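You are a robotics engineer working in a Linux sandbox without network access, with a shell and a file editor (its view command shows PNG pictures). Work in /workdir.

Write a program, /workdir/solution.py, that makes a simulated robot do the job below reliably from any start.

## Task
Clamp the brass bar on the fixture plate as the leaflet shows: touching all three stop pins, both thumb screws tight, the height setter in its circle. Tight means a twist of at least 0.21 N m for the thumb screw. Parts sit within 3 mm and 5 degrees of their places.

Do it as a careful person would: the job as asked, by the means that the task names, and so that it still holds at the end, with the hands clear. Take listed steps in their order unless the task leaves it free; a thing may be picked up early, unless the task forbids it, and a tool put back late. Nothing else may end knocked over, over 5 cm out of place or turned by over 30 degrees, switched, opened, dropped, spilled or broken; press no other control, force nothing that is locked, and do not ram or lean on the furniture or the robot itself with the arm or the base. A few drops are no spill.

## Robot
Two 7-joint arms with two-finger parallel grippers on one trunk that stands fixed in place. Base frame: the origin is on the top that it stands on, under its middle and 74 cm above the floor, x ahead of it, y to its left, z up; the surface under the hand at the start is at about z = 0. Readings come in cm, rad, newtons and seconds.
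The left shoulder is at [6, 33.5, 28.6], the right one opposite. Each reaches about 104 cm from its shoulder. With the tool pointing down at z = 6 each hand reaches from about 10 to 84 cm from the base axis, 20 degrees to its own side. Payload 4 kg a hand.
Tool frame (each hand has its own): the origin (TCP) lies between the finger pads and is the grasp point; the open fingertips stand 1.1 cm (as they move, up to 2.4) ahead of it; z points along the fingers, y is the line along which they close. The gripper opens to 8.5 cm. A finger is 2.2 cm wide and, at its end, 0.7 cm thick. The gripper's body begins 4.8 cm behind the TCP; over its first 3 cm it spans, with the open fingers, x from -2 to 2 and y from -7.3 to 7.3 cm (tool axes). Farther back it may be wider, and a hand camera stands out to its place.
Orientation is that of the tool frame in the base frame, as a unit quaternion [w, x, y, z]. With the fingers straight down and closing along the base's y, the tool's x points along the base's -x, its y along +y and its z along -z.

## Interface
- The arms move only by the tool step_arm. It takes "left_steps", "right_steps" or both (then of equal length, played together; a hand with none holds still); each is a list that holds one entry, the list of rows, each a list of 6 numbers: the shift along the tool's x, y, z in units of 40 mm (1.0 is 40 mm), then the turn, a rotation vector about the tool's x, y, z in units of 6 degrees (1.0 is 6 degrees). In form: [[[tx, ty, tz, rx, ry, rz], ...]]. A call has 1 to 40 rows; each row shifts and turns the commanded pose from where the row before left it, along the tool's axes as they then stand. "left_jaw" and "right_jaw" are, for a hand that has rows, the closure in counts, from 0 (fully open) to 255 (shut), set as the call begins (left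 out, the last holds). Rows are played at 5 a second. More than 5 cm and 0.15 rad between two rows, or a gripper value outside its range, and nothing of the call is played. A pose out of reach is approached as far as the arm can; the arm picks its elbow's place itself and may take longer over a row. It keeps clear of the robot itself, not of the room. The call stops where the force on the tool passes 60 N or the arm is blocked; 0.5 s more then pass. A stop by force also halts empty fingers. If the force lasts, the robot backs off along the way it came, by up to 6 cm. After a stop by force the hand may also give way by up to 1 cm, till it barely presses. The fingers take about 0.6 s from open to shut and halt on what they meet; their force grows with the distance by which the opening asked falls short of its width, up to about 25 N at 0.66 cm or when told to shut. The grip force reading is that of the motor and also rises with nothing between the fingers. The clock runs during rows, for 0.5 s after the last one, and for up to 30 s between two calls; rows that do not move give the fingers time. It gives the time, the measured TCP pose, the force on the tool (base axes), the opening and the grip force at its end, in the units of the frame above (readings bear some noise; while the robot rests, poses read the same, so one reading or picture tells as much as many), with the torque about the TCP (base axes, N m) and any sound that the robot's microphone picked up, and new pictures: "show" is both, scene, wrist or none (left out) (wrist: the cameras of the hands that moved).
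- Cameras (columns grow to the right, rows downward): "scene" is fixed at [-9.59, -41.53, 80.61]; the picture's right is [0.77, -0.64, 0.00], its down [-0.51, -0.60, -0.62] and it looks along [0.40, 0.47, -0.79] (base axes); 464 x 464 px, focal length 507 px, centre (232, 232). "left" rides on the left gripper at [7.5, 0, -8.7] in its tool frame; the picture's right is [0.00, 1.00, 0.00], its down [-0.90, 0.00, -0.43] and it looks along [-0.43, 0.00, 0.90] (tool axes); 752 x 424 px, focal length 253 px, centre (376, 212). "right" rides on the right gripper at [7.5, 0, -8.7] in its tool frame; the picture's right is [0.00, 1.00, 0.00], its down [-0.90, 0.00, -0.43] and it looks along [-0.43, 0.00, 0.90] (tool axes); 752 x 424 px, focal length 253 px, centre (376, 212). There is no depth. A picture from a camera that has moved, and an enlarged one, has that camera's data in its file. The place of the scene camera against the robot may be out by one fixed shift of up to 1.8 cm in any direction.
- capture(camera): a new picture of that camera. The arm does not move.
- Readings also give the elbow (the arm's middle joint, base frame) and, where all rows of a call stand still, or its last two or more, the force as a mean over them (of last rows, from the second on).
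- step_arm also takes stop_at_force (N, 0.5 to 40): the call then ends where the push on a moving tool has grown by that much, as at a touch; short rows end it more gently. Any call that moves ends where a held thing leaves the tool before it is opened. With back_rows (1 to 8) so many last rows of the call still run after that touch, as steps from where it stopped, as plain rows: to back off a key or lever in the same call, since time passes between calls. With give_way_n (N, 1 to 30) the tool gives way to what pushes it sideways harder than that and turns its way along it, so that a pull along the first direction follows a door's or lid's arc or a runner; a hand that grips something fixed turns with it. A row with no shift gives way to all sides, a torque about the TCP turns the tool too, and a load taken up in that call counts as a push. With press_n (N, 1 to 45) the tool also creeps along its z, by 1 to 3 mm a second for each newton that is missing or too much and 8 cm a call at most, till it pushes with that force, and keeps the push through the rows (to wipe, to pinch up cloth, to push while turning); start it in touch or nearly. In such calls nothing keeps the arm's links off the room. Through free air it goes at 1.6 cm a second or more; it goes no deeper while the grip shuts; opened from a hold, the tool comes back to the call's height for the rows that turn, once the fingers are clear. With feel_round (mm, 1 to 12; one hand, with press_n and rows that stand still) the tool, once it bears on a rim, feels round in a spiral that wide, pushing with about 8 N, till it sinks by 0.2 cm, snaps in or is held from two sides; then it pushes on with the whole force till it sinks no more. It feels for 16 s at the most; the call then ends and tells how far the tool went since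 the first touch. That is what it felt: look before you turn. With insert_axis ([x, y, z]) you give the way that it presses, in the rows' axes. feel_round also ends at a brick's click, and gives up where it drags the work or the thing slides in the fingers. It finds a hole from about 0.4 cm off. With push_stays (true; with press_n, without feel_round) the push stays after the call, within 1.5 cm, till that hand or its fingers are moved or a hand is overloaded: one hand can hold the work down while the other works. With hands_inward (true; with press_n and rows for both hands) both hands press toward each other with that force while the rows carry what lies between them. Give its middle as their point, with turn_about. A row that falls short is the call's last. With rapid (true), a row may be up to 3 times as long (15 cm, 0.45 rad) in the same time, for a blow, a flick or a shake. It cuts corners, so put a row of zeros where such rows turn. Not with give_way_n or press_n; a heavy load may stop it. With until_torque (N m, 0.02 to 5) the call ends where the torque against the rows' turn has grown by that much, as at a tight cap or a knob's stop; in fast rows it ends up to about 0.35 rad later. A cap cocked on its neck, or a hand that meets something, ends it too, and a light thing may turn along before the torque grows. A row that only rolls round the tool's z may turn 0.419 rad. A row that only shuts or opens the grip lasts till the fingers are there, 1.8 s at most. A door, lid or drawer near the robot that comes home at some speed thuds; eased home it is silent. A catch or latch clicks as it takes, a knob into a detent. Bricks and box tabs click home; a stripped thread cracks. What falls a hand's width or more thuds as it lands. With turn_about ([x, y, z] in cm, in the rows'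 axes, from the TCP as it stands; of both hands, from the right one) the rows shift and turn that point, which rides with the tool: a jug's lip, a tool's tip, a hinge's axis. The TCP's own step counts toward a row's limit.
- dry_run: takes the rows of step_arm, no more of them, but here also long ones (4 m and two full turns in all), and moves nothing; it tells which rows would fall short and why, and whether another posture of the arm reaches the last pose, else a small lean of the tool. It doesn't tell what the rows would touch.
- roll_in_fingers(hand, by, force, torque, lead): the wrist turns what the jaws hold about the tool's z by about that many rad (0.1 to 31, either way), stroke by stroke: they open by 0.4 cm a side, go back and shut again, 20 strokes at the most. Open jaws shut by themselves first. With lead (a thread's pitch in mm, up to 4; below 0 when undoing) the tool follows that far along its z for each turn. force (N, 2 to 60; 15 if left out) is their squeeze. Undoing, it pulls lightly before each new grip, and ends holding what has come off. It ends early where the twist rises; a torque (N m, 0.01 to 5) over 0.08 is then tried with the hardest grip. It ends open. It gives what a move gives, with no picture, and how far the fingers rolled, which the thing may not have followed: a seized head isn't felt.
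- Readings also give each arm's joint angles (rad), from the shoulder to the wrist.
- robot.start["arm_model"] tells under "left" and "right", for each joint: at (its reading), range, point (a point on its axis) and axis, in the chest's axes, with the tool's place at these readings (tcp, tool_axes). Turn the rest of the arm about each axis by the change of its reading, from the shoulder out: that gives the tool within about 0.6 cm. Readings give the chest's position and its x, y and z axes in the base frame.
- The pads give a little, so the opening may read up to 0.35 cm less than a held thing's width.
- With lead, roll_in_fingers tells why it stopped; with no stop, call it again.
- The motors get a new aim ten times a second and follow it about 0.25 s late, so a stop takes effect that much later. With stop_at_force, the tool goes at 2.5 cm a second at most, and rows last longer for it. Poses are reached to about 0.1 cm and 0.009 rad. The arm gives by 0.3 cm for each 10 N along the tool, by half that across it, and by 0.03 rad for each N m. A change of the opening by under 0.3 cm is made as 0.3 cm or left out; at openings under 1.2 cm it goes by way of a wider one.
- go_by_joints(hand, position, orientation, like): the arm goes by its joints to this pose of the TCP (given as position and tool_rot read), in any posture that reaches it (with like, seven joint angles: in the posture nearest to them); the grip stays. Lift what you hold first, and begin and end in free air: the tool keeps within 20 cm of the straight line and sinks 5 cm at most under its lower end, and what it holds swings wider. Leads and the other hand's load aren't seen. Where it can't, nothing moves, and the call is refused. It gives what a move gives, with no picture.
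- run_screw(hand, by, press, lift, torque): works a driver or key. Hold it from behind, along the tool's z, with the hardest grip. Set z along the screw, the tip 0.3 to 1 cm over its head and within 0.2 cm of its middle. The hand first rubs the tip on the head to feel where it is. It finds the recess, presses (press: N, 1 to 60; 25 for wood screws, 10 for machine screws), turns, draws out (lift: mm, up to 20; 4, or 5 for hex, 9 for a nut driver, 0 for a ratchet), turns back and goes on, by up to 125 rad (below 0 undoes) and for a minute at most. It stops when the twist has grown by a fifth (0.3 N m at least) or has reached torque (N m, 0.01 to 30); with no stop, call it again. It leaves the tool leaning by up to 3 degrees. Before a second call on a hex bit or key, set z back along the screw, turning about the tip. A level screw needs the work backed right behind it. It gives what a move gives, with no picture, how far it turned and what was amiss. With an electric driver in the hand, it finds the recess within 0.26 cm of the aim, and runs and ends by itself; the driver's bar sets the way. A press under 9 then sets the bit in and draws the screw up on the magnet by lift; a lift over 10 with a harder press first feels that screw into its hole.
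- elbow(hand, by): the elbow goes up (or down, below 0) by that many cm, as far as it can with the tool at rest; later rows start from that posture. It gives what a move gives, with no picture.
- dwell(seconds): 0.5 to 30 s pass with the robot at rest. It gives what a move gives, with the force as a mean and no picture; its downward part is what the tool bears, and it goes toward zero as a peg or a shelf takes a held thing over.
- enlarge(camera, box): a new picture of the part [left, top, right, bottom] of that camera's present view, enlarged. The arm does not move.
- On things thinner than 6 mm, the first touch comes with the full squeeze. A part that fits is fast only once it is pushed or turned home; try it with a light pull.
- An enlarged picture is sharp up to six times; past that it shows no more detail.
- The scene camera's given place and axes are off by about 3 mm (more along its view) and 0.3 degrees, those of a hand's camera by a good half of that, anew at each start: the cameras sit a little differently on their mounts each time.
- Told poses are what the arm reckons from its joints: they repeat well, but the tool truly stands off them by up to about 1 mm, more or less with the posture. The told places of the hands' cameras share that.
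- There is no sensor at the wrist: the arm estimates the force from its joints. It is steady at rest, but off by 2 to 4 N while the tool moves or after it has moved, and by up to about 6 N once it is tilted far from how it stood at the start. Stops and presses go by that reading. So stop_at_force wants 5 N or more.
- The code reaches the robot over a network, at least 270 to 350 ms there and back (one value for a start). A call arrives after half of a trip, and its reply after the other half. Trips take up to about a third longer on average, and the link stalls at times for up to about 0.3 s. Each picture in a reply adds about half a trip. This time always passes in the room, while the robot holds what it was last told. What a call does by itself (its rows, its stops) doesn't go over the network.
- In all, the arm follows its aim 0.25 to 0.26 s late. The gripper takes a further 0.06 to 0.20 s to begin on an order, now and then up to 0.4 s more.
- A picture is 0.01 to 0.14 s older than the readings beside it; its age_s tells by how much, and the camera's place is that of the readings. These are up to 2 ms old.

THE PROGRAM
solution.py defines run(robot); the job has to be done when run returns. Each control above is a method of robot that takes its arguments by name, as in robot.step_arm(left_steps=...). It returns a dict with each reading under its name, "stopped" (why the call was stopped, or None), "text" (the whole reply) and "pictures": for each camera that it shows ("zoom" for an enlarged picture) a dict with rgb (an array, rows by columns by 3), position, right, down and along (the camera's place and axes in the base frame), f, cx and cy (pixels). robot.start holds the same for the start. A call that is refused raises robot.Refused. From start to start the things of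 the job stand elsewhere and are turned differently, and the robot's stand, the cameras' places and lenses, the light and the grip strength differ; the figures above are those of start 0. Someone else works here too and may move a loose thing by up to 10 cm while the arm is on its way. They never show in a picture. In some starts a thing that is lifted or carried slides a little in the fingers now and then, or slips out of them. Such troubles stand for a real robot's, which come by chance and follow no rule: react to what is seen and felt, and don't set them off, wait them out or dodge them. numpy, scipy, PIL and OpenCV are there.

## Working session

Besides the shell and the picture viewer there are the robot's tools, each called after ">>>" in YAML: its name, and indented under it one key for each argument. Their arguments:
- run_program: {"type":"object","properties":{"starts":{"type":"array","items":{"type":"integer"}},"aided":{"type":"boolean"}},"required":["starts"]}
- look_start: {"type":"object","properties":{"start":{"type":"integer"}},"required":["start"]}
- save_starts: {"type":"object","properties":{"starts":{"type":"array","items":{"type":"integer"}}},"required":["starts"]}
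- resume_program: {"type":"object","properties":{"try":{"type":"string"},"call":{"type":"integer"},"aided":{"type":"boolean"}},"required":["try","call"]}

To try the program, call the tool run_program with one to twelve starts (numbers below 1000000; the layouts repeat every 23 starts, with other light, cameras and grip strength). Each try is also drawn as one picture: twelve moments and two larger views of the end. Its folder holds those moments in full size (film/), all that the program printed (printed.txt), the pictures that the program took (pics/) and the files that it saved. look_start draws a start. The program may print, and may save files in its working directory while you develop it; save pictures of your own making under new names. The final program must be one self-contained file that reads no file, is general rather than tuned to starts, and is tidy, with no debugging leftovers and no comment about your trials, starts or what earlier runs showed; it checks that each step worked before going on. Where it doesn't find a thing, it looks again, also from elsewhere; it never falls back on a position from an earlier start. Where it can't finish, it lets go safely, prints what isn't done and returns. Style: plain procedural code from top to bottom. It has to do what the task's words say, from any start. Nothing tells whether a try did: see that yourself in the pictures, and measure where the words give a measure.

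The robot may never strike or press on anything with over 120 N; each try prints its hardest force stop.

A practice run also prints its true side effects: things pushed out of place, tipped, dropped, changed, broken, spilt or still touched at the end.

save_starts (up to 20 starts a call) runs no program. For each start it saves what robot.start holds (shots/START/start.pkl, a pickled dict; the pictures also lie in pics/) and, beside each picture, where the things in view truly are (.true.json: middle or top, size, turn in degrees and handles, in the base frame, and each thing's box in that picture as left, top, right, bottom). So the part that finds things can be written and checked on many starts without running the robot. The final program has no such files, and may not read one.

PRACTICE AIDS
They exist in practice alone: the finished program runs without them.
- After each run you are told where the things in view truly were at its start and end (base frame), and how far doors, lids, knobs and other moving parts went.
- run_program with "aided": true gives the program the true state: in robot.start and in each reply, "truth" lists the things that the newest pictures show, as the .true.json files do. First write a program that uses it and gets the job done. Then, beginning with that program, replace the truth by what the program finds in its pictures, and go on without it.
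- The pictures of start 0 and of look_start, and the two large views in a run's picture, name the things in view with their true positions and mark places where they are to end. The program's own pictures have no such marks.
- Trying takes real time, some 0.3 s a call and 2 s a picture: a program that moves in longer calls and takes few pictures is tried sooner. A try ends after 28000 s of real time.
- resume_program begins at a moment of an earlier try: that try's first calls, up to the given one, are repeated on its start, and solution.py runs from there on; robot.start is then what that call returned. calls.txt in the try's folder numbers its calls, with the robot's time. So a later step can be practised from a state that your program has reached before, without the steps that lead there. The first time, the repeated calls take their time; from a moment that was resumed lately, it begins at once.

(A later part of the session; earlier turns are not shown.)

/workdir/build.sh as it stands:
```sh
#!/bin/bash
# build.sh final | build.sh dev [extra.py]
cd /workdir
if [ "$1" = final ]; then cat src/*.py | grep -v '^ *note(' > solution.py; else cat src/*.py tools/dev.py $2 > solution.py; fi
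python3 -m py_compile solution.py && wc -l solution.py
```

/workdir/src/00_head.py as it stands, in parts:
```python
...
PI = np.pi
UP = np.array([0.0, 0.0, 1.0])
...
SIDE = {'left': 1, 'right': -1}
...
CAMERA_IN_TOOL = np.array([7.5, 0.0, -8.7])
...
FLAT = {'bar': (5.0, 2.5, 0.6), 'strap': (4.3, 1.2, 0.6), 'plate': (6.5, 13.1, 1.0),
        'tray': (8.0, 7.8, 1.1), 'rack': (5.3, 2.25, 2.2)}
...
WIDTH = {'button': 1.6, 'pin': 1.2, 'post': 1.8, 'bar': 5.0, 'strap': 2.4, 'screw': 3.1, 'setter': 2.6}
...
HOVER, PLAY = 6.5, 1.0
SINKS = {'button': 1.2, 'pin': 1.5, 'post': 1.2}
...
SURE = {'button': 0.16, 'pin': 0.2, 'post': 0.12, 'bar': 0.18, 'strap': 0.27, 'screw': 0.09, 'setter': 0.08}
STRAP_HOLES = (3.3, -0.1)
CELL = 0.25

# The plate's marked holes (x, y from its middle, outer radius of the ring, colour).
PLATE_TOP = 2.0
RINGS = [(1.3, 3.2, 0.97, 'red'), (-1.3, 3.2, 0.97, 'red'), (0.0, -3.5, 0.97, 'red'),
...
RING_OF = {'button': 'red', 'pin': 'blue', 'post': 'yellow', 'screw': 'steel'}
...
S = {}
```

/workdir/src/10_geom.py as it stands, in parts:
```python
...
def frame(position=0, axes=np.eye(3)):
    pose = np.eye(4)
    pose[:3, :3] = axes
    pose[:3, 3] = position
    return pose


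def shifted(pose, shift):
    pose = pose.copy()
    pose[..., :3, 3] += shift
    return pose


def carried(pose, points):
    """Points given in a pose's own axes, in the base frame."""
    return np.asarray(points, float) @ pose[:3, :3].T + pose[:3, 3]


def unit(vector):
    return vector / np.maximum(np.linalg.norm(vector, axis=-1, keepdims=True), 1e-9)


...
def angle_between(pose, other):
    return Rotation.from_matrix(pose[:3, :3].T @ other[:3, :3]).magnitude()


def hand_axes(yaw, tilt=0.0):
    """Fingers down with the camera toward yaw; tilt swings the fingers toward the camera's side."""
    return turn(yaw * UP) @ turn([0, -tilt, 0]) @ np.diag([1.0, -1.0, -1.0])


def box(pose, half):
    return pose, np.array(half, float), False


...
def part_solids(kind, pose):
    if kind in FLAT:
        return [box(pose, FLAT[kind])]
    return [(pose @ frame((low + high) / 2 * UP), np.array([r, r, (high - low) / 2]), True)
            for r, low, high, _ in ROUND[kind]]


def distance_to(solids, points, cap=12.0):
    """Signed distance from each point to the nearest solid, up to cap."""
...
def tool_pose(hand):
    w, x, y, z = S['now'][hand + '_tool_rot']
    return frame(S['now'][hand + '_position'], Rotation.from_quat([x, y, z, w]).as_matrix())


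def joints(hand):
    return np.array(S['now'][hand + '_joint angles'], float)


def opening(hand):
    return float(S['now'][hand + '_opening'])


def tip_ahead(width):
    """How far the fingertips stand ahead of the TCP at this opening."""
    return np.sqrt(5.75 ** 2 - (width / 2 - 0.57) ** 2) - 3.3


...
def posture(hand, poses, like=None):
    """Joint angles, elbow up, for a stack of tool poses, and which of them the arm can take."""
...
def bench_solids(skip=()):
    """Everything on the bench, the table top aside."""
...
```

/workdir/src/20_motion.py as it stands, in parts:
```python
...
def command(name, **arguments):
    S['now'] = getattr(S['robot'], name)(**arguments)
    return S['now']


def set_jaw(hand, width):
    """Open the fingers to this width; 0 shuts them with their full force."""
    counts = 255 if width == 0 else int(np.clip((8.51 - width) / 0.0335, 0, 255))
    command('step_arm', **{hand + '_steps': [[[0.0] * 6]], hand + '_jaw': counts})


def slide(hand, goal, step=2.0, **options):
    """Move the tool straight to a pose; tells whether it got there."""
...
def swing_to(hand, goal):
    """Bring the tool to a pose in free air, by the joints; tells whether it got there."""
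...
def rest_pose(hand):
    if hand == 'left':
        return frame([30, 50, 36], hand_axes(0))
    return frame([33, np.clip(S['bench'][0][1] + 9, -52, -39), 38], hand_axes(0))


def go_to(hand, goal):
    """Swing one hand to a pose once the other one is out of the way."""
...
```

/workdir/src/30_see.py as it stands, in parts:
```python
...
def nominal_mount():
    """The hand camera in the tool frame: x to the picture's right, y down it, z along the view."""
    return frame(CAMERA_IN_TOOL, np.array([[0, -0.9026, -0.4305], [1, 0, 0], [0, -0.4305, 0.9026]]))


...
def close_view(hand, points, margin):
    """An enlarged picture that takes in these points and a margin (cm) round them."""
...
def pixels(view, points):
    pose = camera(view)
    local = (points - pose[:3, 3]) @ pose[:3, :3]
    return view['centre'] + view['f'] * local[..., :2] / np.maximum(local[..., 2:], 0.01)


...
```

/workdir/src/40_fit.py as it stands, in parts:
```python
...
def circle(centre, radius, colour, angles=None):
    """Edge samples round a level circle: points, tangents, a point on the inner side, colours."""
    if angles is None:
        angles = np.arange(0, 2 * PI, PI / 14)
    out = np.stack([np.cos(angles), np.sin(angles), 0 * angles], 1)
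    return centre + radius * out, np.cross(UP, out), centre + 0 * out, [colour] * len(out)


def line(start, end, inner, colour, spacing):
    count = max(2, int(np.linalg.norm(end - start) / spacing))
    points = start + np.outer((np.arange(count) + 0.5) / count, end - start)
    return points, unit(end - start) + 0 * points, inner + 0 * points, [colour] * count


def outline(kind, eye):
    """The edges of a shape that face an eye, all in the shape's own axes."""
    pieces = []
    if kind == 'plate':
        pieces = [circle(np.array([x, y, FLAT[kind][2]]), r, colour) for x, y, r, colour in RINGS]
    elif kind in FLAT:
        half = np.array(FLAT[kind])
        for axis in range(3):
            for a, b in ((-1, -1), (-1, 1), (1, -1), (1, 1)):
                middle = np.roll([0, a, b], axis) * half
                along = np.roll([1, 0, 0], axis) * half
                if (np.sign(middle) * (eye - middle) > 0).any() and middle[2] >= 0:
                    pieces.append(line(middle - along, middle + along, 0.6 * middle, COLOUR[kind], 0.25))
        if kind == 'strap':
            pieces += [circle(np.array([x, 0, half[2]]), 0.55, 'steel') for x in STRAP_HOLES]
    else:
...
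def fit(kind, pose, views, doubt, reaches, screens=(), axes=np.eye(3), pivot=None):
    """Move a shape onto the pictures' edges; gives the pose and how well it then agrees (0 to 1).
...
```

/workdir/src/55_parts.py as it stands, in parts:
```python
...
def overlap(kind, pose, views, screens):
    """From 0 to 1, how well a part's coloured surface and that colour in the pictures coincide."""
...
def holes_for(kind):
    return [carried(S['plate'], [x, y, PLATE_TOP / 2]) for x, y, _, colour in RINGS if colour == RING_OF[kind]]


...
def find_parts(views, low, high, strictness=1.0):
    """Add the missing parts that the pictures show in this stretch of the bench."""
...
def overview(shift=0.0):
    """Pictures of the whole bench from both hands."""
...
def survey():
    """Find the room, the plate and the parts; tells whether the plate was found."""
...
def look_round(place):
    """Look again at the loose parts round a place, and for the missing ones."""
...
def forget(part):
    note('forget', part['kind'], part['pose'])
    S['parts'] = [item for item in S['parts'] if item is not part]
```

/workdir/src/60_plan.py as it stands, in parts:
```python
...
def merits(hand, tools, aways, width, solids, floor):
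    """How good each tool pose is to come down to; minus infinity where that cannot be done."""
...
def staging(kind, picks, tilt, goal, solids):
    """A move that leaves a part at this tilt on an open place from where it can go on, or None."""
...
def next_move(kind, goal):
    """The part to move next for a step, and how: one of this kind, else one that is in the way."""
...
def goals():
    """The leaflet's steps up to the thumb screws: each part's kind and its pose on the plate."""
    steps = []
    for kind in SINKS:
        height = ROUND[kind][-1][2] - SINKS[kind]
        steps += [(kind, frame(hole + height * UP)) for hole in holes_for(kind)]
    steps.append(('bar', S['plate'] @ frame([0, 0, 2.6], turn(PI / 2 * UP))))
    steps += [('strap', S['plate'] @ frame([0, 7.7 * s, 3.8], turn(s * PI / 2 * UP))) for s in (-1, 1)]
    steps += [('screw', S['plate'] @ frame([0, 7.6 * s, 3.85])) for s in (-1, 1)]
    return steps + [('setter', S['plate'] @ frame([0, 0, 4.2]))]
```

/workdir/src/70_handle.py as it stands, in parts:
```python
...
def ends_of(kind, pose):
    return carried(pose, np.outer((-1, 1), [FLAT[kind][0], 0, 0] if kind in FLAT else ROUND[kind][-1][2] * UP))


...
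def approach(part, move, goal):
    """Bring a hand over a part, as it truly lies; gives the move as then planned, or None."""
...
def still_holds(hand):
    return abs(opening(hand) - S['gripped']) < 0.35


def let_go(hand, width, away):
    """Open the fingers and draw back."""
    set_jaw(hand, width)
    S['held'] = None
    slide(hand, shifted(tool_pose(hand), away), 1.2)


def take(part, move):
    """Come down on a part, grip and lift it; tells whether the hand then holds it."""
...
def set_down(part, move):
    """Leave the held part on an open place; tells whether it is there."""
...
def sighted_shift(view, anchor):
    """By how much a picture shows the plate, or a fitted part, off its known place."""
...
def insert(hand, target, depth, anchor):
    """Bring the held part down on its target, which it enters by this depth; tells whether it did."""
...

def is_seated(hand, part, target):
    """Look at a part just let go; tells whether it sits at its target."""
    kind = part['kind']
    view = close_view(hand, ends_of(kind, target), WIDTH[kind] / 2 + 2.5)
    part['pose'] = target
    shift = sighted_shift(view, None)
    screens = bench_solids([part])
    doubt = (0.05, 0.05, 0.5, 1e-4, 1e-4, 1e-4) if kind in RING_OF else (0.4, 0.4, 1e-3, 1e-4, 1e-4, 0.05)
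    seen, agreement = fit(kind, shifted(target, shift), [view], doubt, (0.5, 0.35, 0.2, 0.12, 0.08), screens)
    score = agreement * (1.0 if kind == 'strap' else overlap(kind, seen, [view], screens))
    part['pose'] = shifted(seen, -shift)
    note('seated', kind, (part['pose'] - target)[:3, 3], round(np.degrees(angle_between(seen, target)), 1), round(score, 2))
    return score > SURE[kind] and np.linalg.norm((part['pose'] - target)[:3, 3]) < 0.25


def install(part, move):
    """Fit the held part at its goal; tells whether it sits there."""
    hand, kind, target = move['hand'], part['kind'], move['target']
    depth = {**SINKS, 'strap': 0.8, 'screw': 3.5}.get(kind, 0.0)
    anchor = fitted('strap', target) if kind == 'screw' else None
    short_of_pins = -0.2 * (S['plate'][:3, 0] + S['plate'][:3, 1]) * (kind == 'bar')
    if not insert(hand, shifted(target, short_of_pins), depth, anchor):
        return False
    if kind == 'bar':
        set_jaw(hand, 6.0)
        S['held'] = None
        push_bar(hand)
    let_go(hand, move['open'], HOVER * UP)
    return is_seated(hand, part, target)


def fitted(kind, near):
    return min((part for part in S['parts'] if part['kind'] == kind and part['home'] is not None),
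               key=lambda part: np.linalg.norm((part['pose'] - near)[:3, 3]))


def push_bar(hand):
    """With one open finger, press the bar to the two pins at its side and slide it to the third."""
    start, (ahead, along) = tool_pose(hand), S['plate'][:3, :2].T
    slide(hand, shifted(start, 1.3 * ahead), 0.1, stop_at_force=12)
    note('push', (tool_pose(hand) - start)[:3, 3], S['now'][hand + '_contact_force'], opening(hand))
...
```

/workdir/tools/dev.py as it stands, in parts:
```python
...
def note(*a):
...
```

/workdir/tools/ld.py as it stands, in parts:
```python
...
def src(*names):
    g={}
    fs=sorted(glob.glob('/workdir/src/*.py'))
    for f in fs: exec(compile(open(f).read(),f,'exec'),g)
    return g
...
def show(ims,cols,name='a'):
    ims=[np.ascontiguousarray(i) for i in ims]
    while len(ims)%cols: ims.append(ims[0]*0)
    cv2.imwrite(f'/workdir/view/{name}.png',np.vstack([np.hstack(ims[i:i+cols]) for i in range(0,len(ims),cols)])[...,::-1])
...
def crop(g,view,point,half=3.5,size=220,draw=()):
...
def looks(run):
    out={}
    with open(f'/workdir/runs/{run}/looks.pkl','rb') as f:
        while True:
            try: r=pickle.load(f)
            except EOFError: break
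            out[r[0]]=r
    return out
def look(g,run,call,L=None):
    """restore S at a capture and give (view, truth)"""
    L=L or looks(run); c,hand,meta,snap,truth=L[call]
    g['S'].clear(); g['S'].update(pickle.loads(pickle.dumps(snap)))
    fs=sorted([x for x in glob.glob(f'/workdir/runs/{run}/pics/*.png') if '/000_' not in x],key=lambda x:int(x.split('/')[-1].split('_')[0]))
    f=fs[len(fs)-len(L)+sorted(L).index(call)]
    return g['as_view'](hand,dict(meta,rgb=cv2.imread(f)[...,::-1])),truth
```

```bash
cd /workdir && python3 - <<'EOF'
s=open('src/70_handle.py').read()
a=s.index('def is_seated'); 
s=s[:a]+'''def is_seated(hand, part, target):
    """Look at a part just let go; tells whether it sits at its target. One not seen is sought again."""
    kind = part['kind']
    view = close_view(hand, ends_of(kind, target), WIDTH[kind] / 2 + 2.5)
    part['pose'] = target
    shift = sighted_shift(view, None)
    screens = bench_solids([part])
    doubt = (0.015, 0.015, 0.5, 1e-4, 1e-4, 1e-4) if kind in RING_OF else (0.4, 0.4, 1e-3, 1e-4, 1e-4, 0.05)
    seen, agreement = fit(kind, shifted(target, shift), [view], doubt, (0.5, 0.35, 0.2, 0.12, 0.08), screens)
    score = agreement * (1.0 if kind == 'strap' else overlap(kind, seen, [view], screens))
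    part['pose'] = shifted(seen, -shift)
    note('seated', kind, (part['pose'] - target)[:3, 3], round(np.degrees(angle_between(seen, target)), 1), round(score, 2))
    if score < SURE[kind]:
        seek(part, target[:3, 3])
    return score >= SURE[kind] and np.linalg.norm((part['pose'] - target)[:3, 3]) < 0.35


def fitted(kind, near):
    return min((part for part in S['parts'] if part['kind'] == kind and part['home'] is not None),
               key=lambda part: np.linalg.norm((part['pose'] - near)[:3, 3]))


def push_bar(hand):
    """Push the held bar to its end pin, then press it to the two side pins with one open finger."""
    ahead, along = S['plate'][:3, :2].T
    slide(hand, shifted(tool_pose(hand), 0.8 * along), 0.1, stop_at_force=14)
    note('end push', tool_pose(hand)[:3, 3], S['now'][hand + '_contact_force'], opening(hand))
    set_jaw(hand, WIDTH['bar'] + PLAY)
    S['held'], start = None, tool_pose(hand)
    slide(hand, shifted(start, 1.3 * ahead), 0.1, stop_at_force=12)
    note('push', (tool_pose(hand) - start)[:3, 3], S['now'][hand + '_contact_force'], opening(hand))
    slide(hand, shifted(tool_pose(hand), 0.5 * along), 0.1)
    note('drag', (tool_pose(hand) - start)[:3, 3], S['now'][hand + '_contact_force'], opening(hand))
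    slide(hand, shifted(tool_pose(hand), (0.2 - (tool_pose(hand) - start)[:3, 3] @ ahead) * ahead), 0.2)


def move_over(points, aways, width):
    """Bring the better placed hand, fingers down, so that a point of it lies over a place."""
    tools = np.array([frame(points[1] - hand_axes(yaw) @ points[0], hand_axes(yaw))
                      for yaw in np.arange(0, 2 * PI, PI / 12)])
    merit = np.array([merits(hand, tools, aways, width, bench_solids(S['parts']), 0)
                      - 0.1 * np.abs(posture(hand, tools)[0] - joints(hand)).max(1)
                      - 0.02 * np.linalg.norm(tool_pose(hand)[:3, 3] - points[1]) for hand in SIDE])
    for which, i in zip(*np.unravel_index(np.argsort(-merit, axis=None)[:4], merit.shape)):
        if np.isfinite(merit[which, i]) and go_to(list(SIDE)[which], shifted(tools[i], aways)):
            set_jaw(list(SIDE)[which], width)
            return list(SIDE)[which]
    return None


def touches_pins(bar):
    """Look straight down between the bar and each stop pin; tells whether no gap shows."""
    gaps = []
    for hole in holes_for('pin'):
        contact = hole + 0.6 * unit(bar['pose'][:3, 3] - hole) + 2 * UP
        hand = move_over((CAMERA_IN_TOOL, contact + 17 * UP), 0 * UP, 5.0)
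        if hand is None:
            return False
        view = close_view(hand, [contact], 1.5)
        shift = sighted_shift(view, None)
        seen = fit('bar', shifted(bar['pose'], shift), [view], (0.2, 0.2, 1e-3, 1e-4, 1e-4, 0.02),
                   (0.3, 0.2, 0.12, 0.08, 0.06), bench_solids([bar]))[0]
        gaps.append(distance_to(part_solids('bar', seen), (hole + shift + 1.6 * UP)[None])[0] - WIDTH['pin'] / 2)
    note('gaps', np.round(gaps, 3).tolist().__repr__())
    return max(gaps) < GAP_ALLOWED


def install(part, move):
    """Fit the held part at its goal; tells whether it sits there."""
    hand, kind, target = move['hand'], part['kind'], move['target']
    depth = {**SINKS, 'strap': 0.8, 'screw': 3.5}.get(kind, 0.0)
    anchor = fitted('strap', target) if kind == 'screw' else None
    short_of_pins = -0.2 * (S['plate'][:3, 0] + S['plate'][:3, 1]) * (kind == 'bar')
    if not insert(hand, shifted(target, short_of_pins), depth, anchor):
        return False
    if kind == 'bar':
        push_bar(hand)
    let_go(hand, move['open'], HOVER * UP)
    return is_seated(hand, part, target) and (kind != 'bar' or touches_pins(part))


def seek(part, place):
    """Look for a part that is not where it was."""
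    forget(part)
    look_round(place * [1, 1, 0])


def put_aside(part, move):
    """Leave the held part on an open place, else where it came from, else right below the hand."""
    hand, kind = move['hand'], part['kind']
    slide(hand, shifted(tool_pose(hand), max(move['place'][2, 3] + HOVER - tool_pose(hand)[2, 3], 0) * UP), 1.0)
    hold = dict(move, pick=tool_pose(hand), grip=S['grip'])
    aside = staging(kind, [hold], np.arccos(np.clip(part['pose'][2, 2], -1, 1)), None, bench_solids())
    for way in filter(None, (aside, dict(move, place=move['pick'], target=part['pose']))):
        if go_to(hand, shifted(way['place'], HOVER * UP)):
            return set_down(part, way)
    if still_holds(hand):
        slide(hand, shifted(tool_pose(hand), -tool_pose(hand)[2, 3] * UP), 0.5, stop_at_force=8)
        let_go(hand, move['open'], HOVER * UP)
    return False


def carry_out(part, move):
    """Make one move with a part; tells whether the part then sits at its goal."""
    hand = move['hand']
    note('move', part['kind'], hand, move['pick'], move['place'], move['final'], move['cramped'])
    if take(part, move) and go_to(hand, shifted(move['place'], HOVER * UP)) and still_holds(hand):
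        if move['final'] and install(part, move):
            return True
        if not move['final'] and not set_down(part, move):
            seek(part, tool_pose(hand)[:3, 3])
    if S['held'] is not None and not (still_holds(hand) and put_aside(part, move)):
        S['held'] = None
        seek(part, tool_pose(hand)[:3, 3])
    return False


def fit_part(kind, goal):
    """Do one step of the leaflet; tells whether a part of this kind then sits at its goal."""
    surveys = 0
    for _ in range(20):
        part, move = next_move(kind, goal)
        if move is None:
            if surveys == 2:
                return False
            surveys += 1
            find_parts(overview(2.0 * surveys), *S['bench'], strictness=1 / surveys)
            continue
        move = approach(part, move, goal if part['kind'] == kind else None)
        if move is not None and carry_out(part, move):
            part['home'] = goal
            return True
    return False


# ---------------------------------------------------------------- the thumb screws

def twist(hand, angle, torque, force=15):
    """Turn the knob between the fingers; tells whether its twist rose to the torque."""
    reply = command('roll_in_fingers', hand=hand, by=angle, force=force, torque=torque, lead=PITCH)
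    note('twist', angle, torque, reply.get('fingers rolled'), tool_pose(hand))
    return 'twist' in (reply['stopped'] or '')


def tighten(screw, fully):
    """Run a thumb screw down on its strap, or then tighten it fully; tells whether it held."""
    knob = screw['pose'][:3, 3] + 1.7 * UP
    hand = move_over((tip_ahead(WIDTH['screw']) * UP, knob), HOVER * UP, WIDTH['screw'] + 1.2)
    if hand is None:
        return False
    shift = sighted_shift(close_view(hand, [knob], 4.0), fitted('strap', screw['pose']))
    held = False
    if slide(hand, shifted(tool_pose(hand), shift - HOVER * UP), 0.4, stop_at_force=10):
        for _ in range(4):
            if fully:
                twist(hand, 0.6, 2 * TIGHT, 60)
            held = twist(hand, 0.4, TIGHT) if fully else twist(hand, 13, SNUG)
            if held:
                break
    slide(hand, shifted(tool_pose(hand), HOVER * UP), 1.2)
    return held and is_seated(hand, screw, shifted(screw['home'], -THREAD_RUN * UP))
'''
open('src/70_handle.py','w').write(s)
s=open('src/00_head.py').read()
s=s.replace("STRAP_HOLES = (3.3, -0.1)\n","""STRAP_HOLES = (3.3, -0.1)
GAP_ALLOWED = 0.05
# The thumb screws: pitch (mm), how far they run down (cm), and the twists asked for (N m).
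PITCH, THREAD_RUN, SNUG, TIGHT = 1.25, 0.55, 0.2, 0.27
""")
open('src/00_head.py','w').write(s)
s=open('src/60_plan.py').read()
s=s.replace("frame([0, 7.7 * s, 3.8]","frame([0, 7.75 * s, 3.8]").replace("frame([0, 7.6 * s, 3.85])","frame([0, 7.6 * s, 4.0])")
open('src/60_plan.py','w').write(s)
EOF
grep -n "3.85\|4.0\]" src/60_plan.py
cat > src/90_run.py <<'EOF'


def do_job():
    """Work through the leaflet; gives what is not done."""
    if not survey():
        return ['everything: the fixture plate was not found']
    undone = []
    for kind, goal in goals():
        note('step', kind)
        if kind == 'setter':
            screws = sorted((part for part in S['parts'] if part['kind'] == 'screw'), key=lambda part: part['home'][1, 3])
            for fully in (False, True):
                for screw in screws:
                    if not tighten(screw, fully):
                        undone.append('a thumb screw is not tight')
            if not touches_pins(fitted('bar', goal)):
                undone.append('the bar does not touch all three pins')
        if not fit_part(kind, goal):
            return undone + ['a ' + kind + ' is not fitted, nor are the parts after it']
    return undone


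def run(robot):
    S.update(robot=robot, now=robot.start, parts=[], held=None, absent=[], white={},
             mount={hand: nominal_mount() for hand in SIDE}, bench=(np.array([0, -48.0]), np.array([62, 50.0])),
             fixed={'unseen': [box(frame([70, 0, 0]), (25, 45, 24)), box(frame([72, 0, 100]), (10, 200, 100)),
                               box(frame([0, -62, 100]), (200, 10, 100))]})
    undone = do_job()
    for hand in SIDE:
        swing_to(hand, rest_pose(hand))
    print('Not done: ' + '; '.join(undone) + '.' if undone else 'Done.')
EOF
```

```text
214:    steps += [('screw', S['plate'] @ frame([0, 7.6 * s, 4.0])) for s in (-1, 1)]
```

```bash
cd /workdir && cat > /tmp/r5.py <<'EOF'
import sys; sys.path.insert(0,'/workdir/tools')
from ld import *
g=src(); g['note']=lambda *a:None; globals().update(g)
run='015_start0'
L=looks(run); ims=[]
for c in (221,238,240):
    v,t=look(g,run,c,L)
    held=v['tool']@S['grip']
    seen,a=fit('strap',held,[v],(.3,.1,.04,.01,.06,.01),(.4,.3,.2,.12,.08),axes=v['tool'][:3,:3],pivot=carried(v['tool'],1.7*UP))
    print(c,held[:3,3].round(2),seen[:3,3].round(2),[x['centre'] for x in t if 'strap' in x['name']],v['tool'][:3,3])
    ims.append(crop(g,v,held[:3,3],5,560,[('strap',seen)]))
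for c in (229,246):
    v,t=look(g,run,c,L)
    p=[p for p in S['parts'] if p['kind']=='strap' and p['home'] is None][0]
    goal=[x for k,x in goals() if k=='strap'][c==246]
    seen,a=fit('strap',goal,[v],(.4,.4,1e-3,1e-4,1e-4,.05),(.5,.35,.2,.12,.08))
    print(c,seen[:3,3].round(2),[x['centre'] for x in t if 'strap' in x['name']])
    ims.append(crop(g,v,goal[:3,3],5,560,[('strap',seen)]))
show(ims,3)
EOF
python3 /tmp/r5.py
```

```text
221 [26.06 -3.76 11.28] [26.02 -3.8  11.3 ] [[12.5, 1.1, 0.6], [26.0, -3.7, 11.3]] [26.06 -4.35 13.41]
238 [26.03 11.8  11.23] [25.99 11.7  11.24] [[26.0, 11.9, 11.3], [26.0, -3.8, 4.8]] [26.02 13.52 13.37]
240 [26.01 11.71  6.34] [26.03 11.69  6.36] [[26.0, 11.9, 6.4], [26.0, -3.8, 4.8]] [26.05 13.54  8.46]
229 [26.07 -3.9   4.83] [[12.5, 1.1, 0.6], [26.0, -3.8, 4.8]]
246 [25.96 11.75  4.83] [[25.9, 11.9, 4.8], [26.0, -3.8, 4.8]]
```

View /workdir/view/a.png

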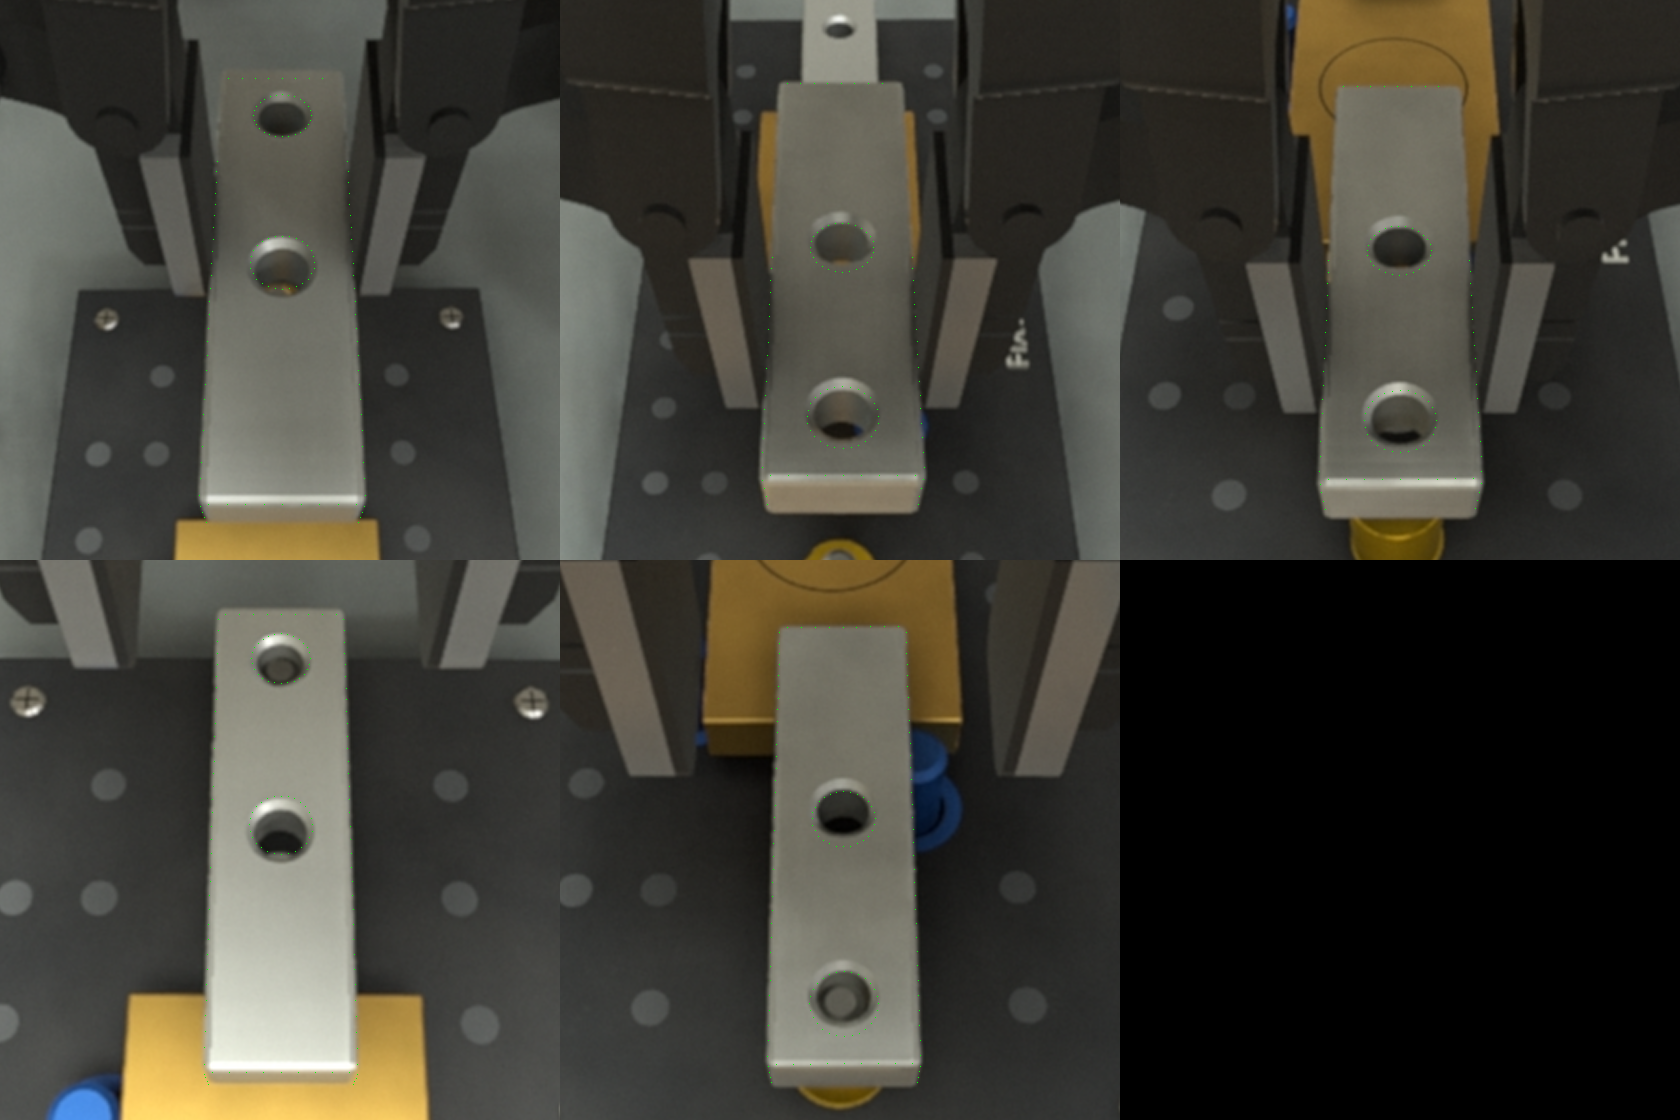

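```bash
cd /workdir && sed -i 's/STRAP_HOLES = (3.3, -0.1)/STRAP_HOLES = (3.2, -0.2)/' src/00_head.py && sed -i 's/7.75 \* s/7.8 * s/' src/60_plan.py && for r in 0.55 0.6; do sed -i -E "s/half\[2\]\]\), 0\.[0-9]+, 'steel'/half[2]]), $r, 'steel'/" src/40_fit.py; echo $r; python3 /tmp/r5.py; done
```

```text
0.55
221 [26.06 -3.76 11.28] [26.02 -3.76 11.3 ] [[12.5, 1.1, 0.6], [26.0, -3.7, 11.3]] [26.06 -4.35 13.41]
238 [26.03 11.8  11.23] [25.98 11.68 11.25] [[26.0, 11.9, 11.3], [26.0, -3.8, 4.8]] [26.02 13.52 13.37]
240 [26.01 11.71  6.34] [26.03 11.68  6.37] [[26.0, 11.9, 6.4], [26.0, -3.8, 4.8]] [26.05 13.54  8.46]
229 [26.07 -3.96  4.83] [[12.5, 1.1, 0.6], [26.0, -3.8, 4.8]]
246 [25.96 11.77  4.83] [[25.9, 11.9, 4.8], [26.0, -3.8, 4.8]]
0.6
221 [26.06 -3.76 11.28] [26.03 -3.78 11.31] [[12.5, 1.1, 0.6], [26.0, -3.7, 11.3]] [26.06 -4.35 13.41]
238 [26.03 11.8  11.23] [26.   11.69 11.25] [[26.0, 11.9, 11.3], [26.0, -3.8, 4.8]] [26.02 13.52 13.37]
240 [26.01 11.71  6.34] [26.03 11.68  6.36] [[26.0, 11.9, 6.4], [26.0, -3.8, 4.8]] [26.05 13.54  8.46]
229 [26.07 -3.93  4.83] [[12.5, 1.1, 0.6], [26.0, -3.8, 4.8]]
246 [25.96 11.77  4.83] [[25.9, 11.9, 4.8], [26.0, -3.8, 4.8]]
```

View /workdir/view/a.png

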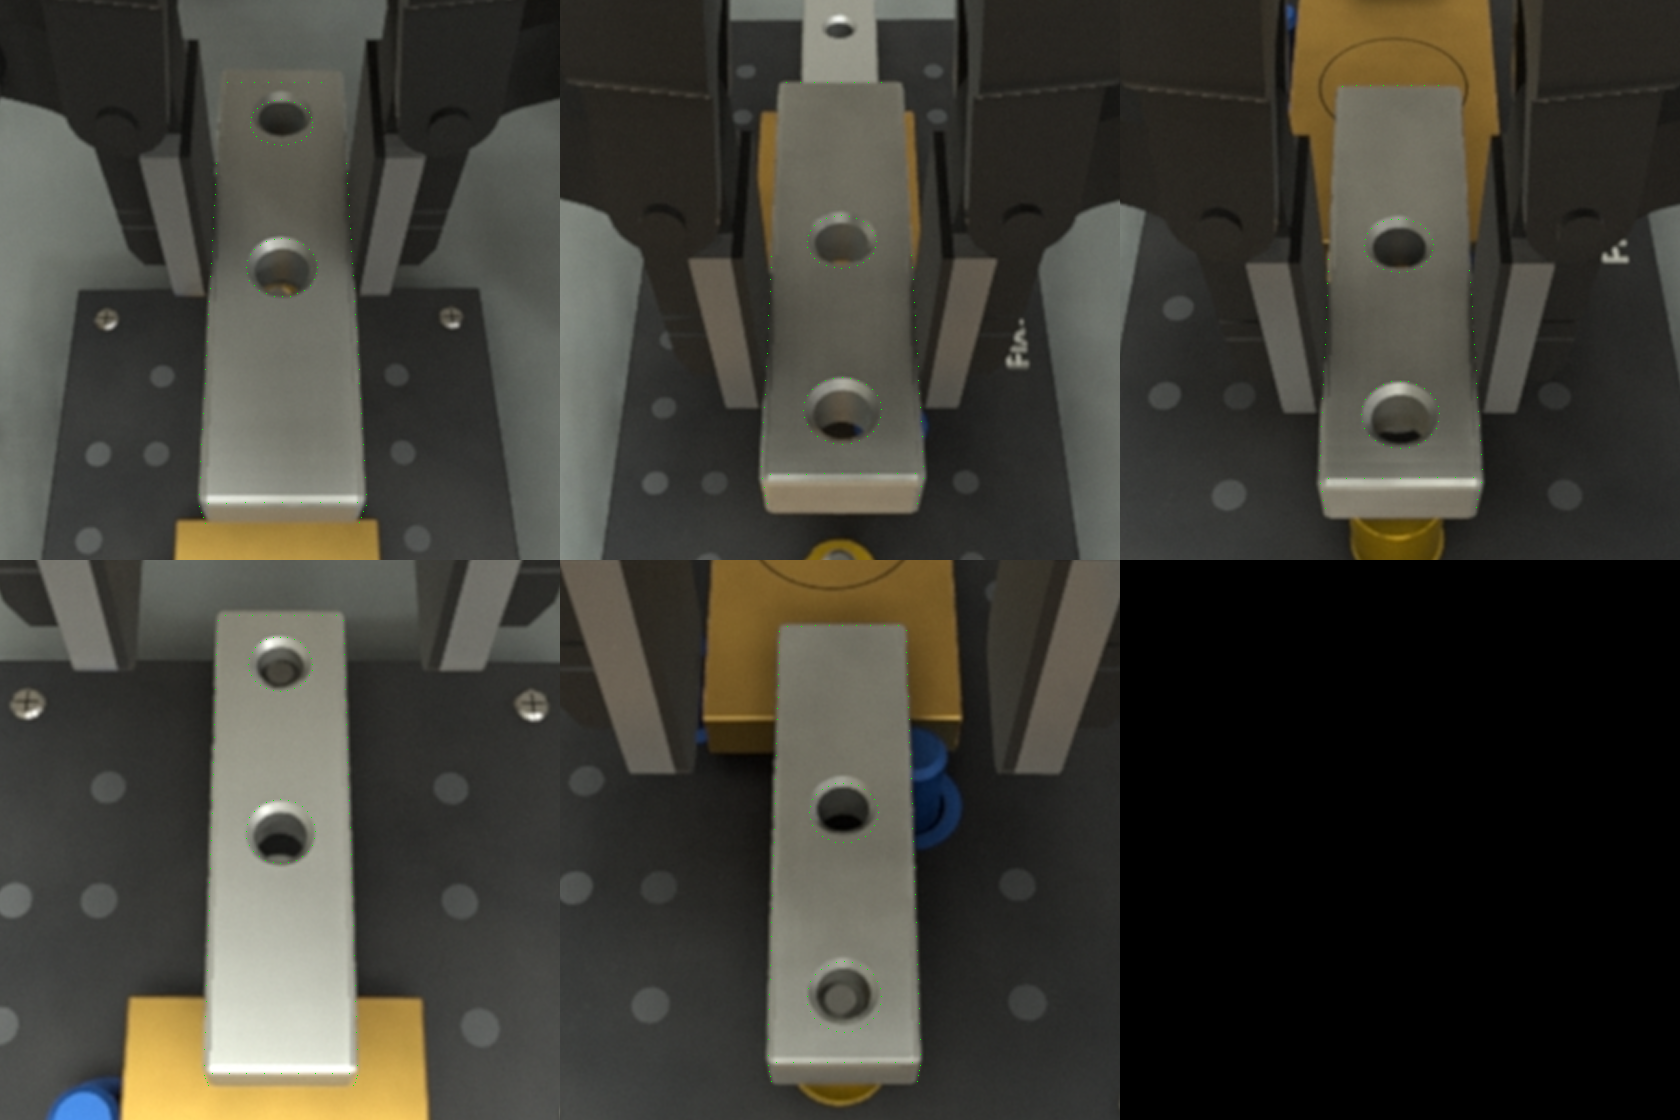

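```bash
cd /workdir && cat > /tmp/r6.py <<'EOF'
import sys; sys.path.insert(0,'/workdir/tools')
from ld import *
g=src(); g['note']=lambda *a:None; globals().update(g)
ims=[]
for run,c,s in (('016_start0',355,-1),('016_start0',365,1),('015_start0',229,-1),('015_start0',246,1)):
    v,t=look(g,run,c)
    sh=sighted_shift(v,None)
    Y,X=np.meshgrid(np.arange(3,13,1/160),np.arange(-1.5,1.5,1/160))
    P=carried(S['plate'],np.dstack([X,s*Y,0*X+4.4]).reshape(-1,3)).reshape(*X.shape,3)+sh
    im=cv2.remap(v['rgb'],(pixels(v,P)-.5).astype(np.float32),None,cv2.INTER_CUBIC)[60:-60].copy()
    for k in range(100): cv2.line(im,(k*16,180),(k*16,180-(20 if k%10==0 else 12 if k%5==0 else 5)),(255,0,0),1)
    for k in range(10): cv2.putText(im,str(k+3),(k*160,150),0,.5,(255,0,0),1)
    ims.append(im); print(sh)
show(ims,1)
EOF
python3 /tmp/r6.py
```

```text
[-4.35425551e-02  8.96906092e-03  7.14582779e-06]
[-1.31052406e-02  5.82884875e-02  3.50951662e-06]
[ 6.83667732e-02 -6.83439174e-02  1.16570975e-05]
[-3.20818852e-03 -9.89774615e-02  3.09854898e-05]
```

View /workdir/view/a.png

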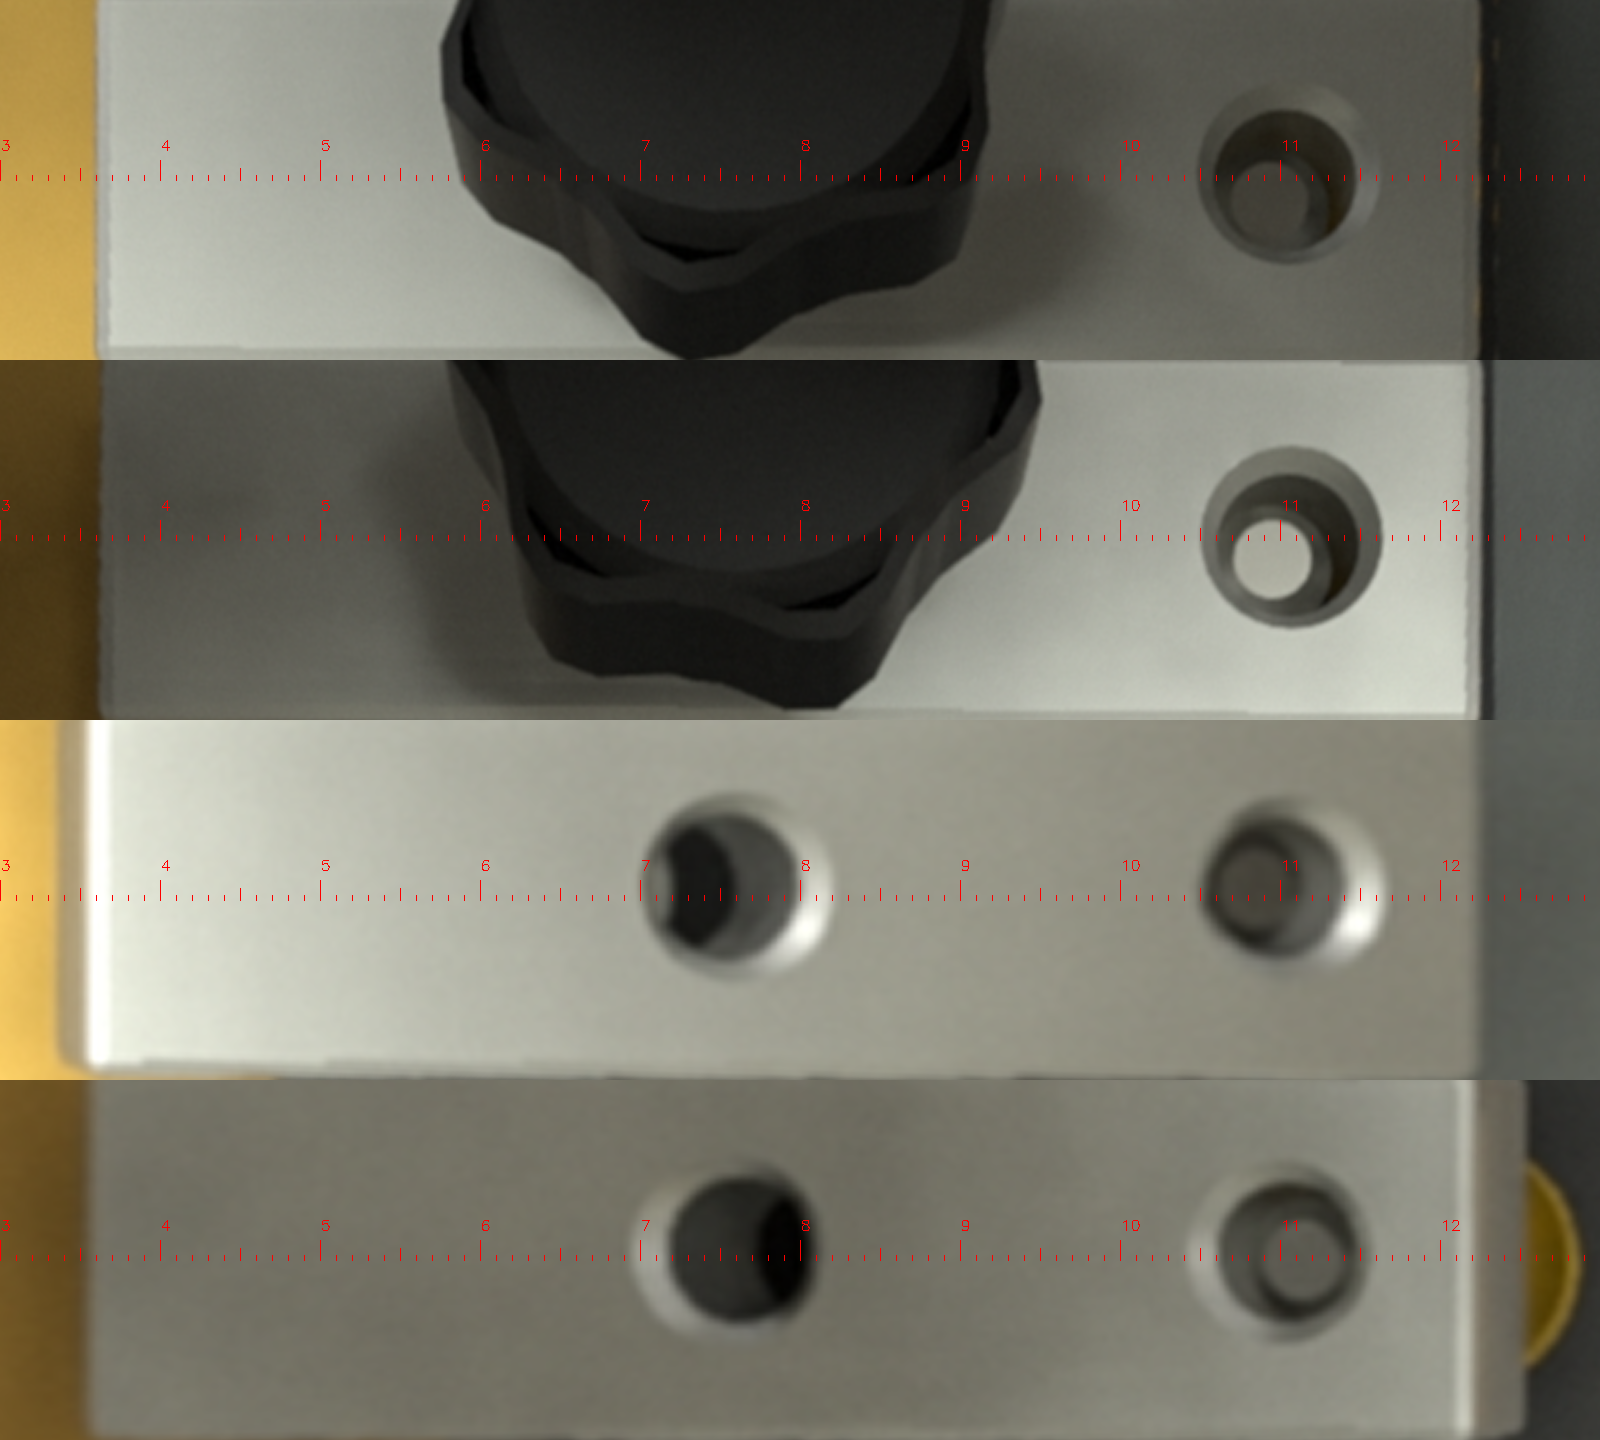

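```bash
cd /workdir && sed -i 's/STRAP_HOLES = (3.2, -0.2)/STRAP_HOLES = (3.1, -0.3)/' src/00_head.py && sed -i 's/7.8 \* s, 3.8/7.9 * s, 3.8/' src/60_plan.py && python3 - <<'EOF'
s=open('/workdir/src/40_fit.py').read()
s=s.replace("circle(np.array([x, 0, half[2]]), 0.6, 'steel')","circle(np.array([x, 0, half[2] - 0.08]), 0.46, 'steel')")
s=s.replace("        half = np.array(FLAT[kind])\n","        half = np.array(FLAT[kind]) - (0.04 if kind == 'strap' else 0)\n")
open('/workdir/src/40_fit.py','w').write(s)
EOF
python3 /tmp/r5.py; cat /tmp/t3.py | head -40
```

```text
221 [26.06 -3.76 11.28] [26.02 -3.85 11.33] [[12.5, 1.1, 0.6], [26.0, -3.7, 11.3]] [26.06 -4.35 13.41]
238 [26.03 11.8  11.23] [26.   11.74 11.27] [[26.0, 11.9, 11.3], [26.0, -3.8, 4.8]] [26.02 13.52 13.37]
240 [26.01 11.71  6.34] [26.02 11.77  6.39] [[26.0, 11.9, 6.4], [26.0, -3.8, 4.8]] [26.05 13.54  8.46]
229 [26.07 -4.    4.83] [[12.5, 1.1, 0.6], [26.0, -3.8, 4.8]]
246 [25.96 11.78  4.83] [[25.9, 11.9, 4.8], [26.0, -3.8, 4.8]]
import sys,time; sys.path.insert(0,'/workdir/tools')
from ld import *
g=src(); globals().update(g)
verbose=len(sys.argv)<4
for s in map(int,sys.argv[1:]):
    views,truth=setup(g,s); T=tparts(truth)
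    measure_room(views); ok=find_fixtures(views); t0=time.time()
    good=[];bad=[]
    def dbg(kind,places,tries):
        for (sp,_),(pose,sc) in zip(places,tries):
            if pose is None: continue
            t=min([t for t in T if t['kind']==kind],key=lambda t:np.linalg.norm(pose[:3,3]-t['centre'])); e=np.linalg.norm(pose[:3,3]-t['centre'])
            (good if e<(1.5 if kind!='strap' else 4) else bad).append((sc,kind,t['centre']))
            if verbose: print('  ',sp.round(1),desc(kind,pose),'%.2f'%sc,'| err %.2f'%e,t['tilt'],t['yaw'])
    g['DEBUG']=dbg
    find_parts(views,(-100,-100),(100,100))
    msg=[]
    for t in T:
        c=[p for p in S['parts'] if p['kind']==t['kind']]
        p=min(c,key=lambda p:np.linalg.norm(p['pose'][:3,3]-t['centre'])) if c else None
        e=np.linalg.norm(p['pose'][:3,3]-t['centre']) if p else 99
        tl=np.degrees(np.arccos(np.clip(p['pose'][2,2],-1,1))) if p else 0
        if t['kind']=='pin' and tl>170: tl=0
        if e>0.45 or abs(tl-t['tilt'])>20: msg.append('%s%s t%d e%.1f got t%.0f'%(t['kind'],t['centre'],t['tilt'],e,tl))
    print(s,'%.0fs'%(time.time()-t0),' '.join('%s %.2f/%.2f'%(k[:3],min(max([x[0] for x in good if x[2]==t['centre']],default=0) for t in T if t['kind']==k),max([x[0] for x in bad if x[1]==k],default=0)) for k in WANTED),msg)
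```

```bash
cd /workdir
cp /tmp/r2.py tools/pics.py; ./build.sh dev
```

```text
1670 solution.py
```

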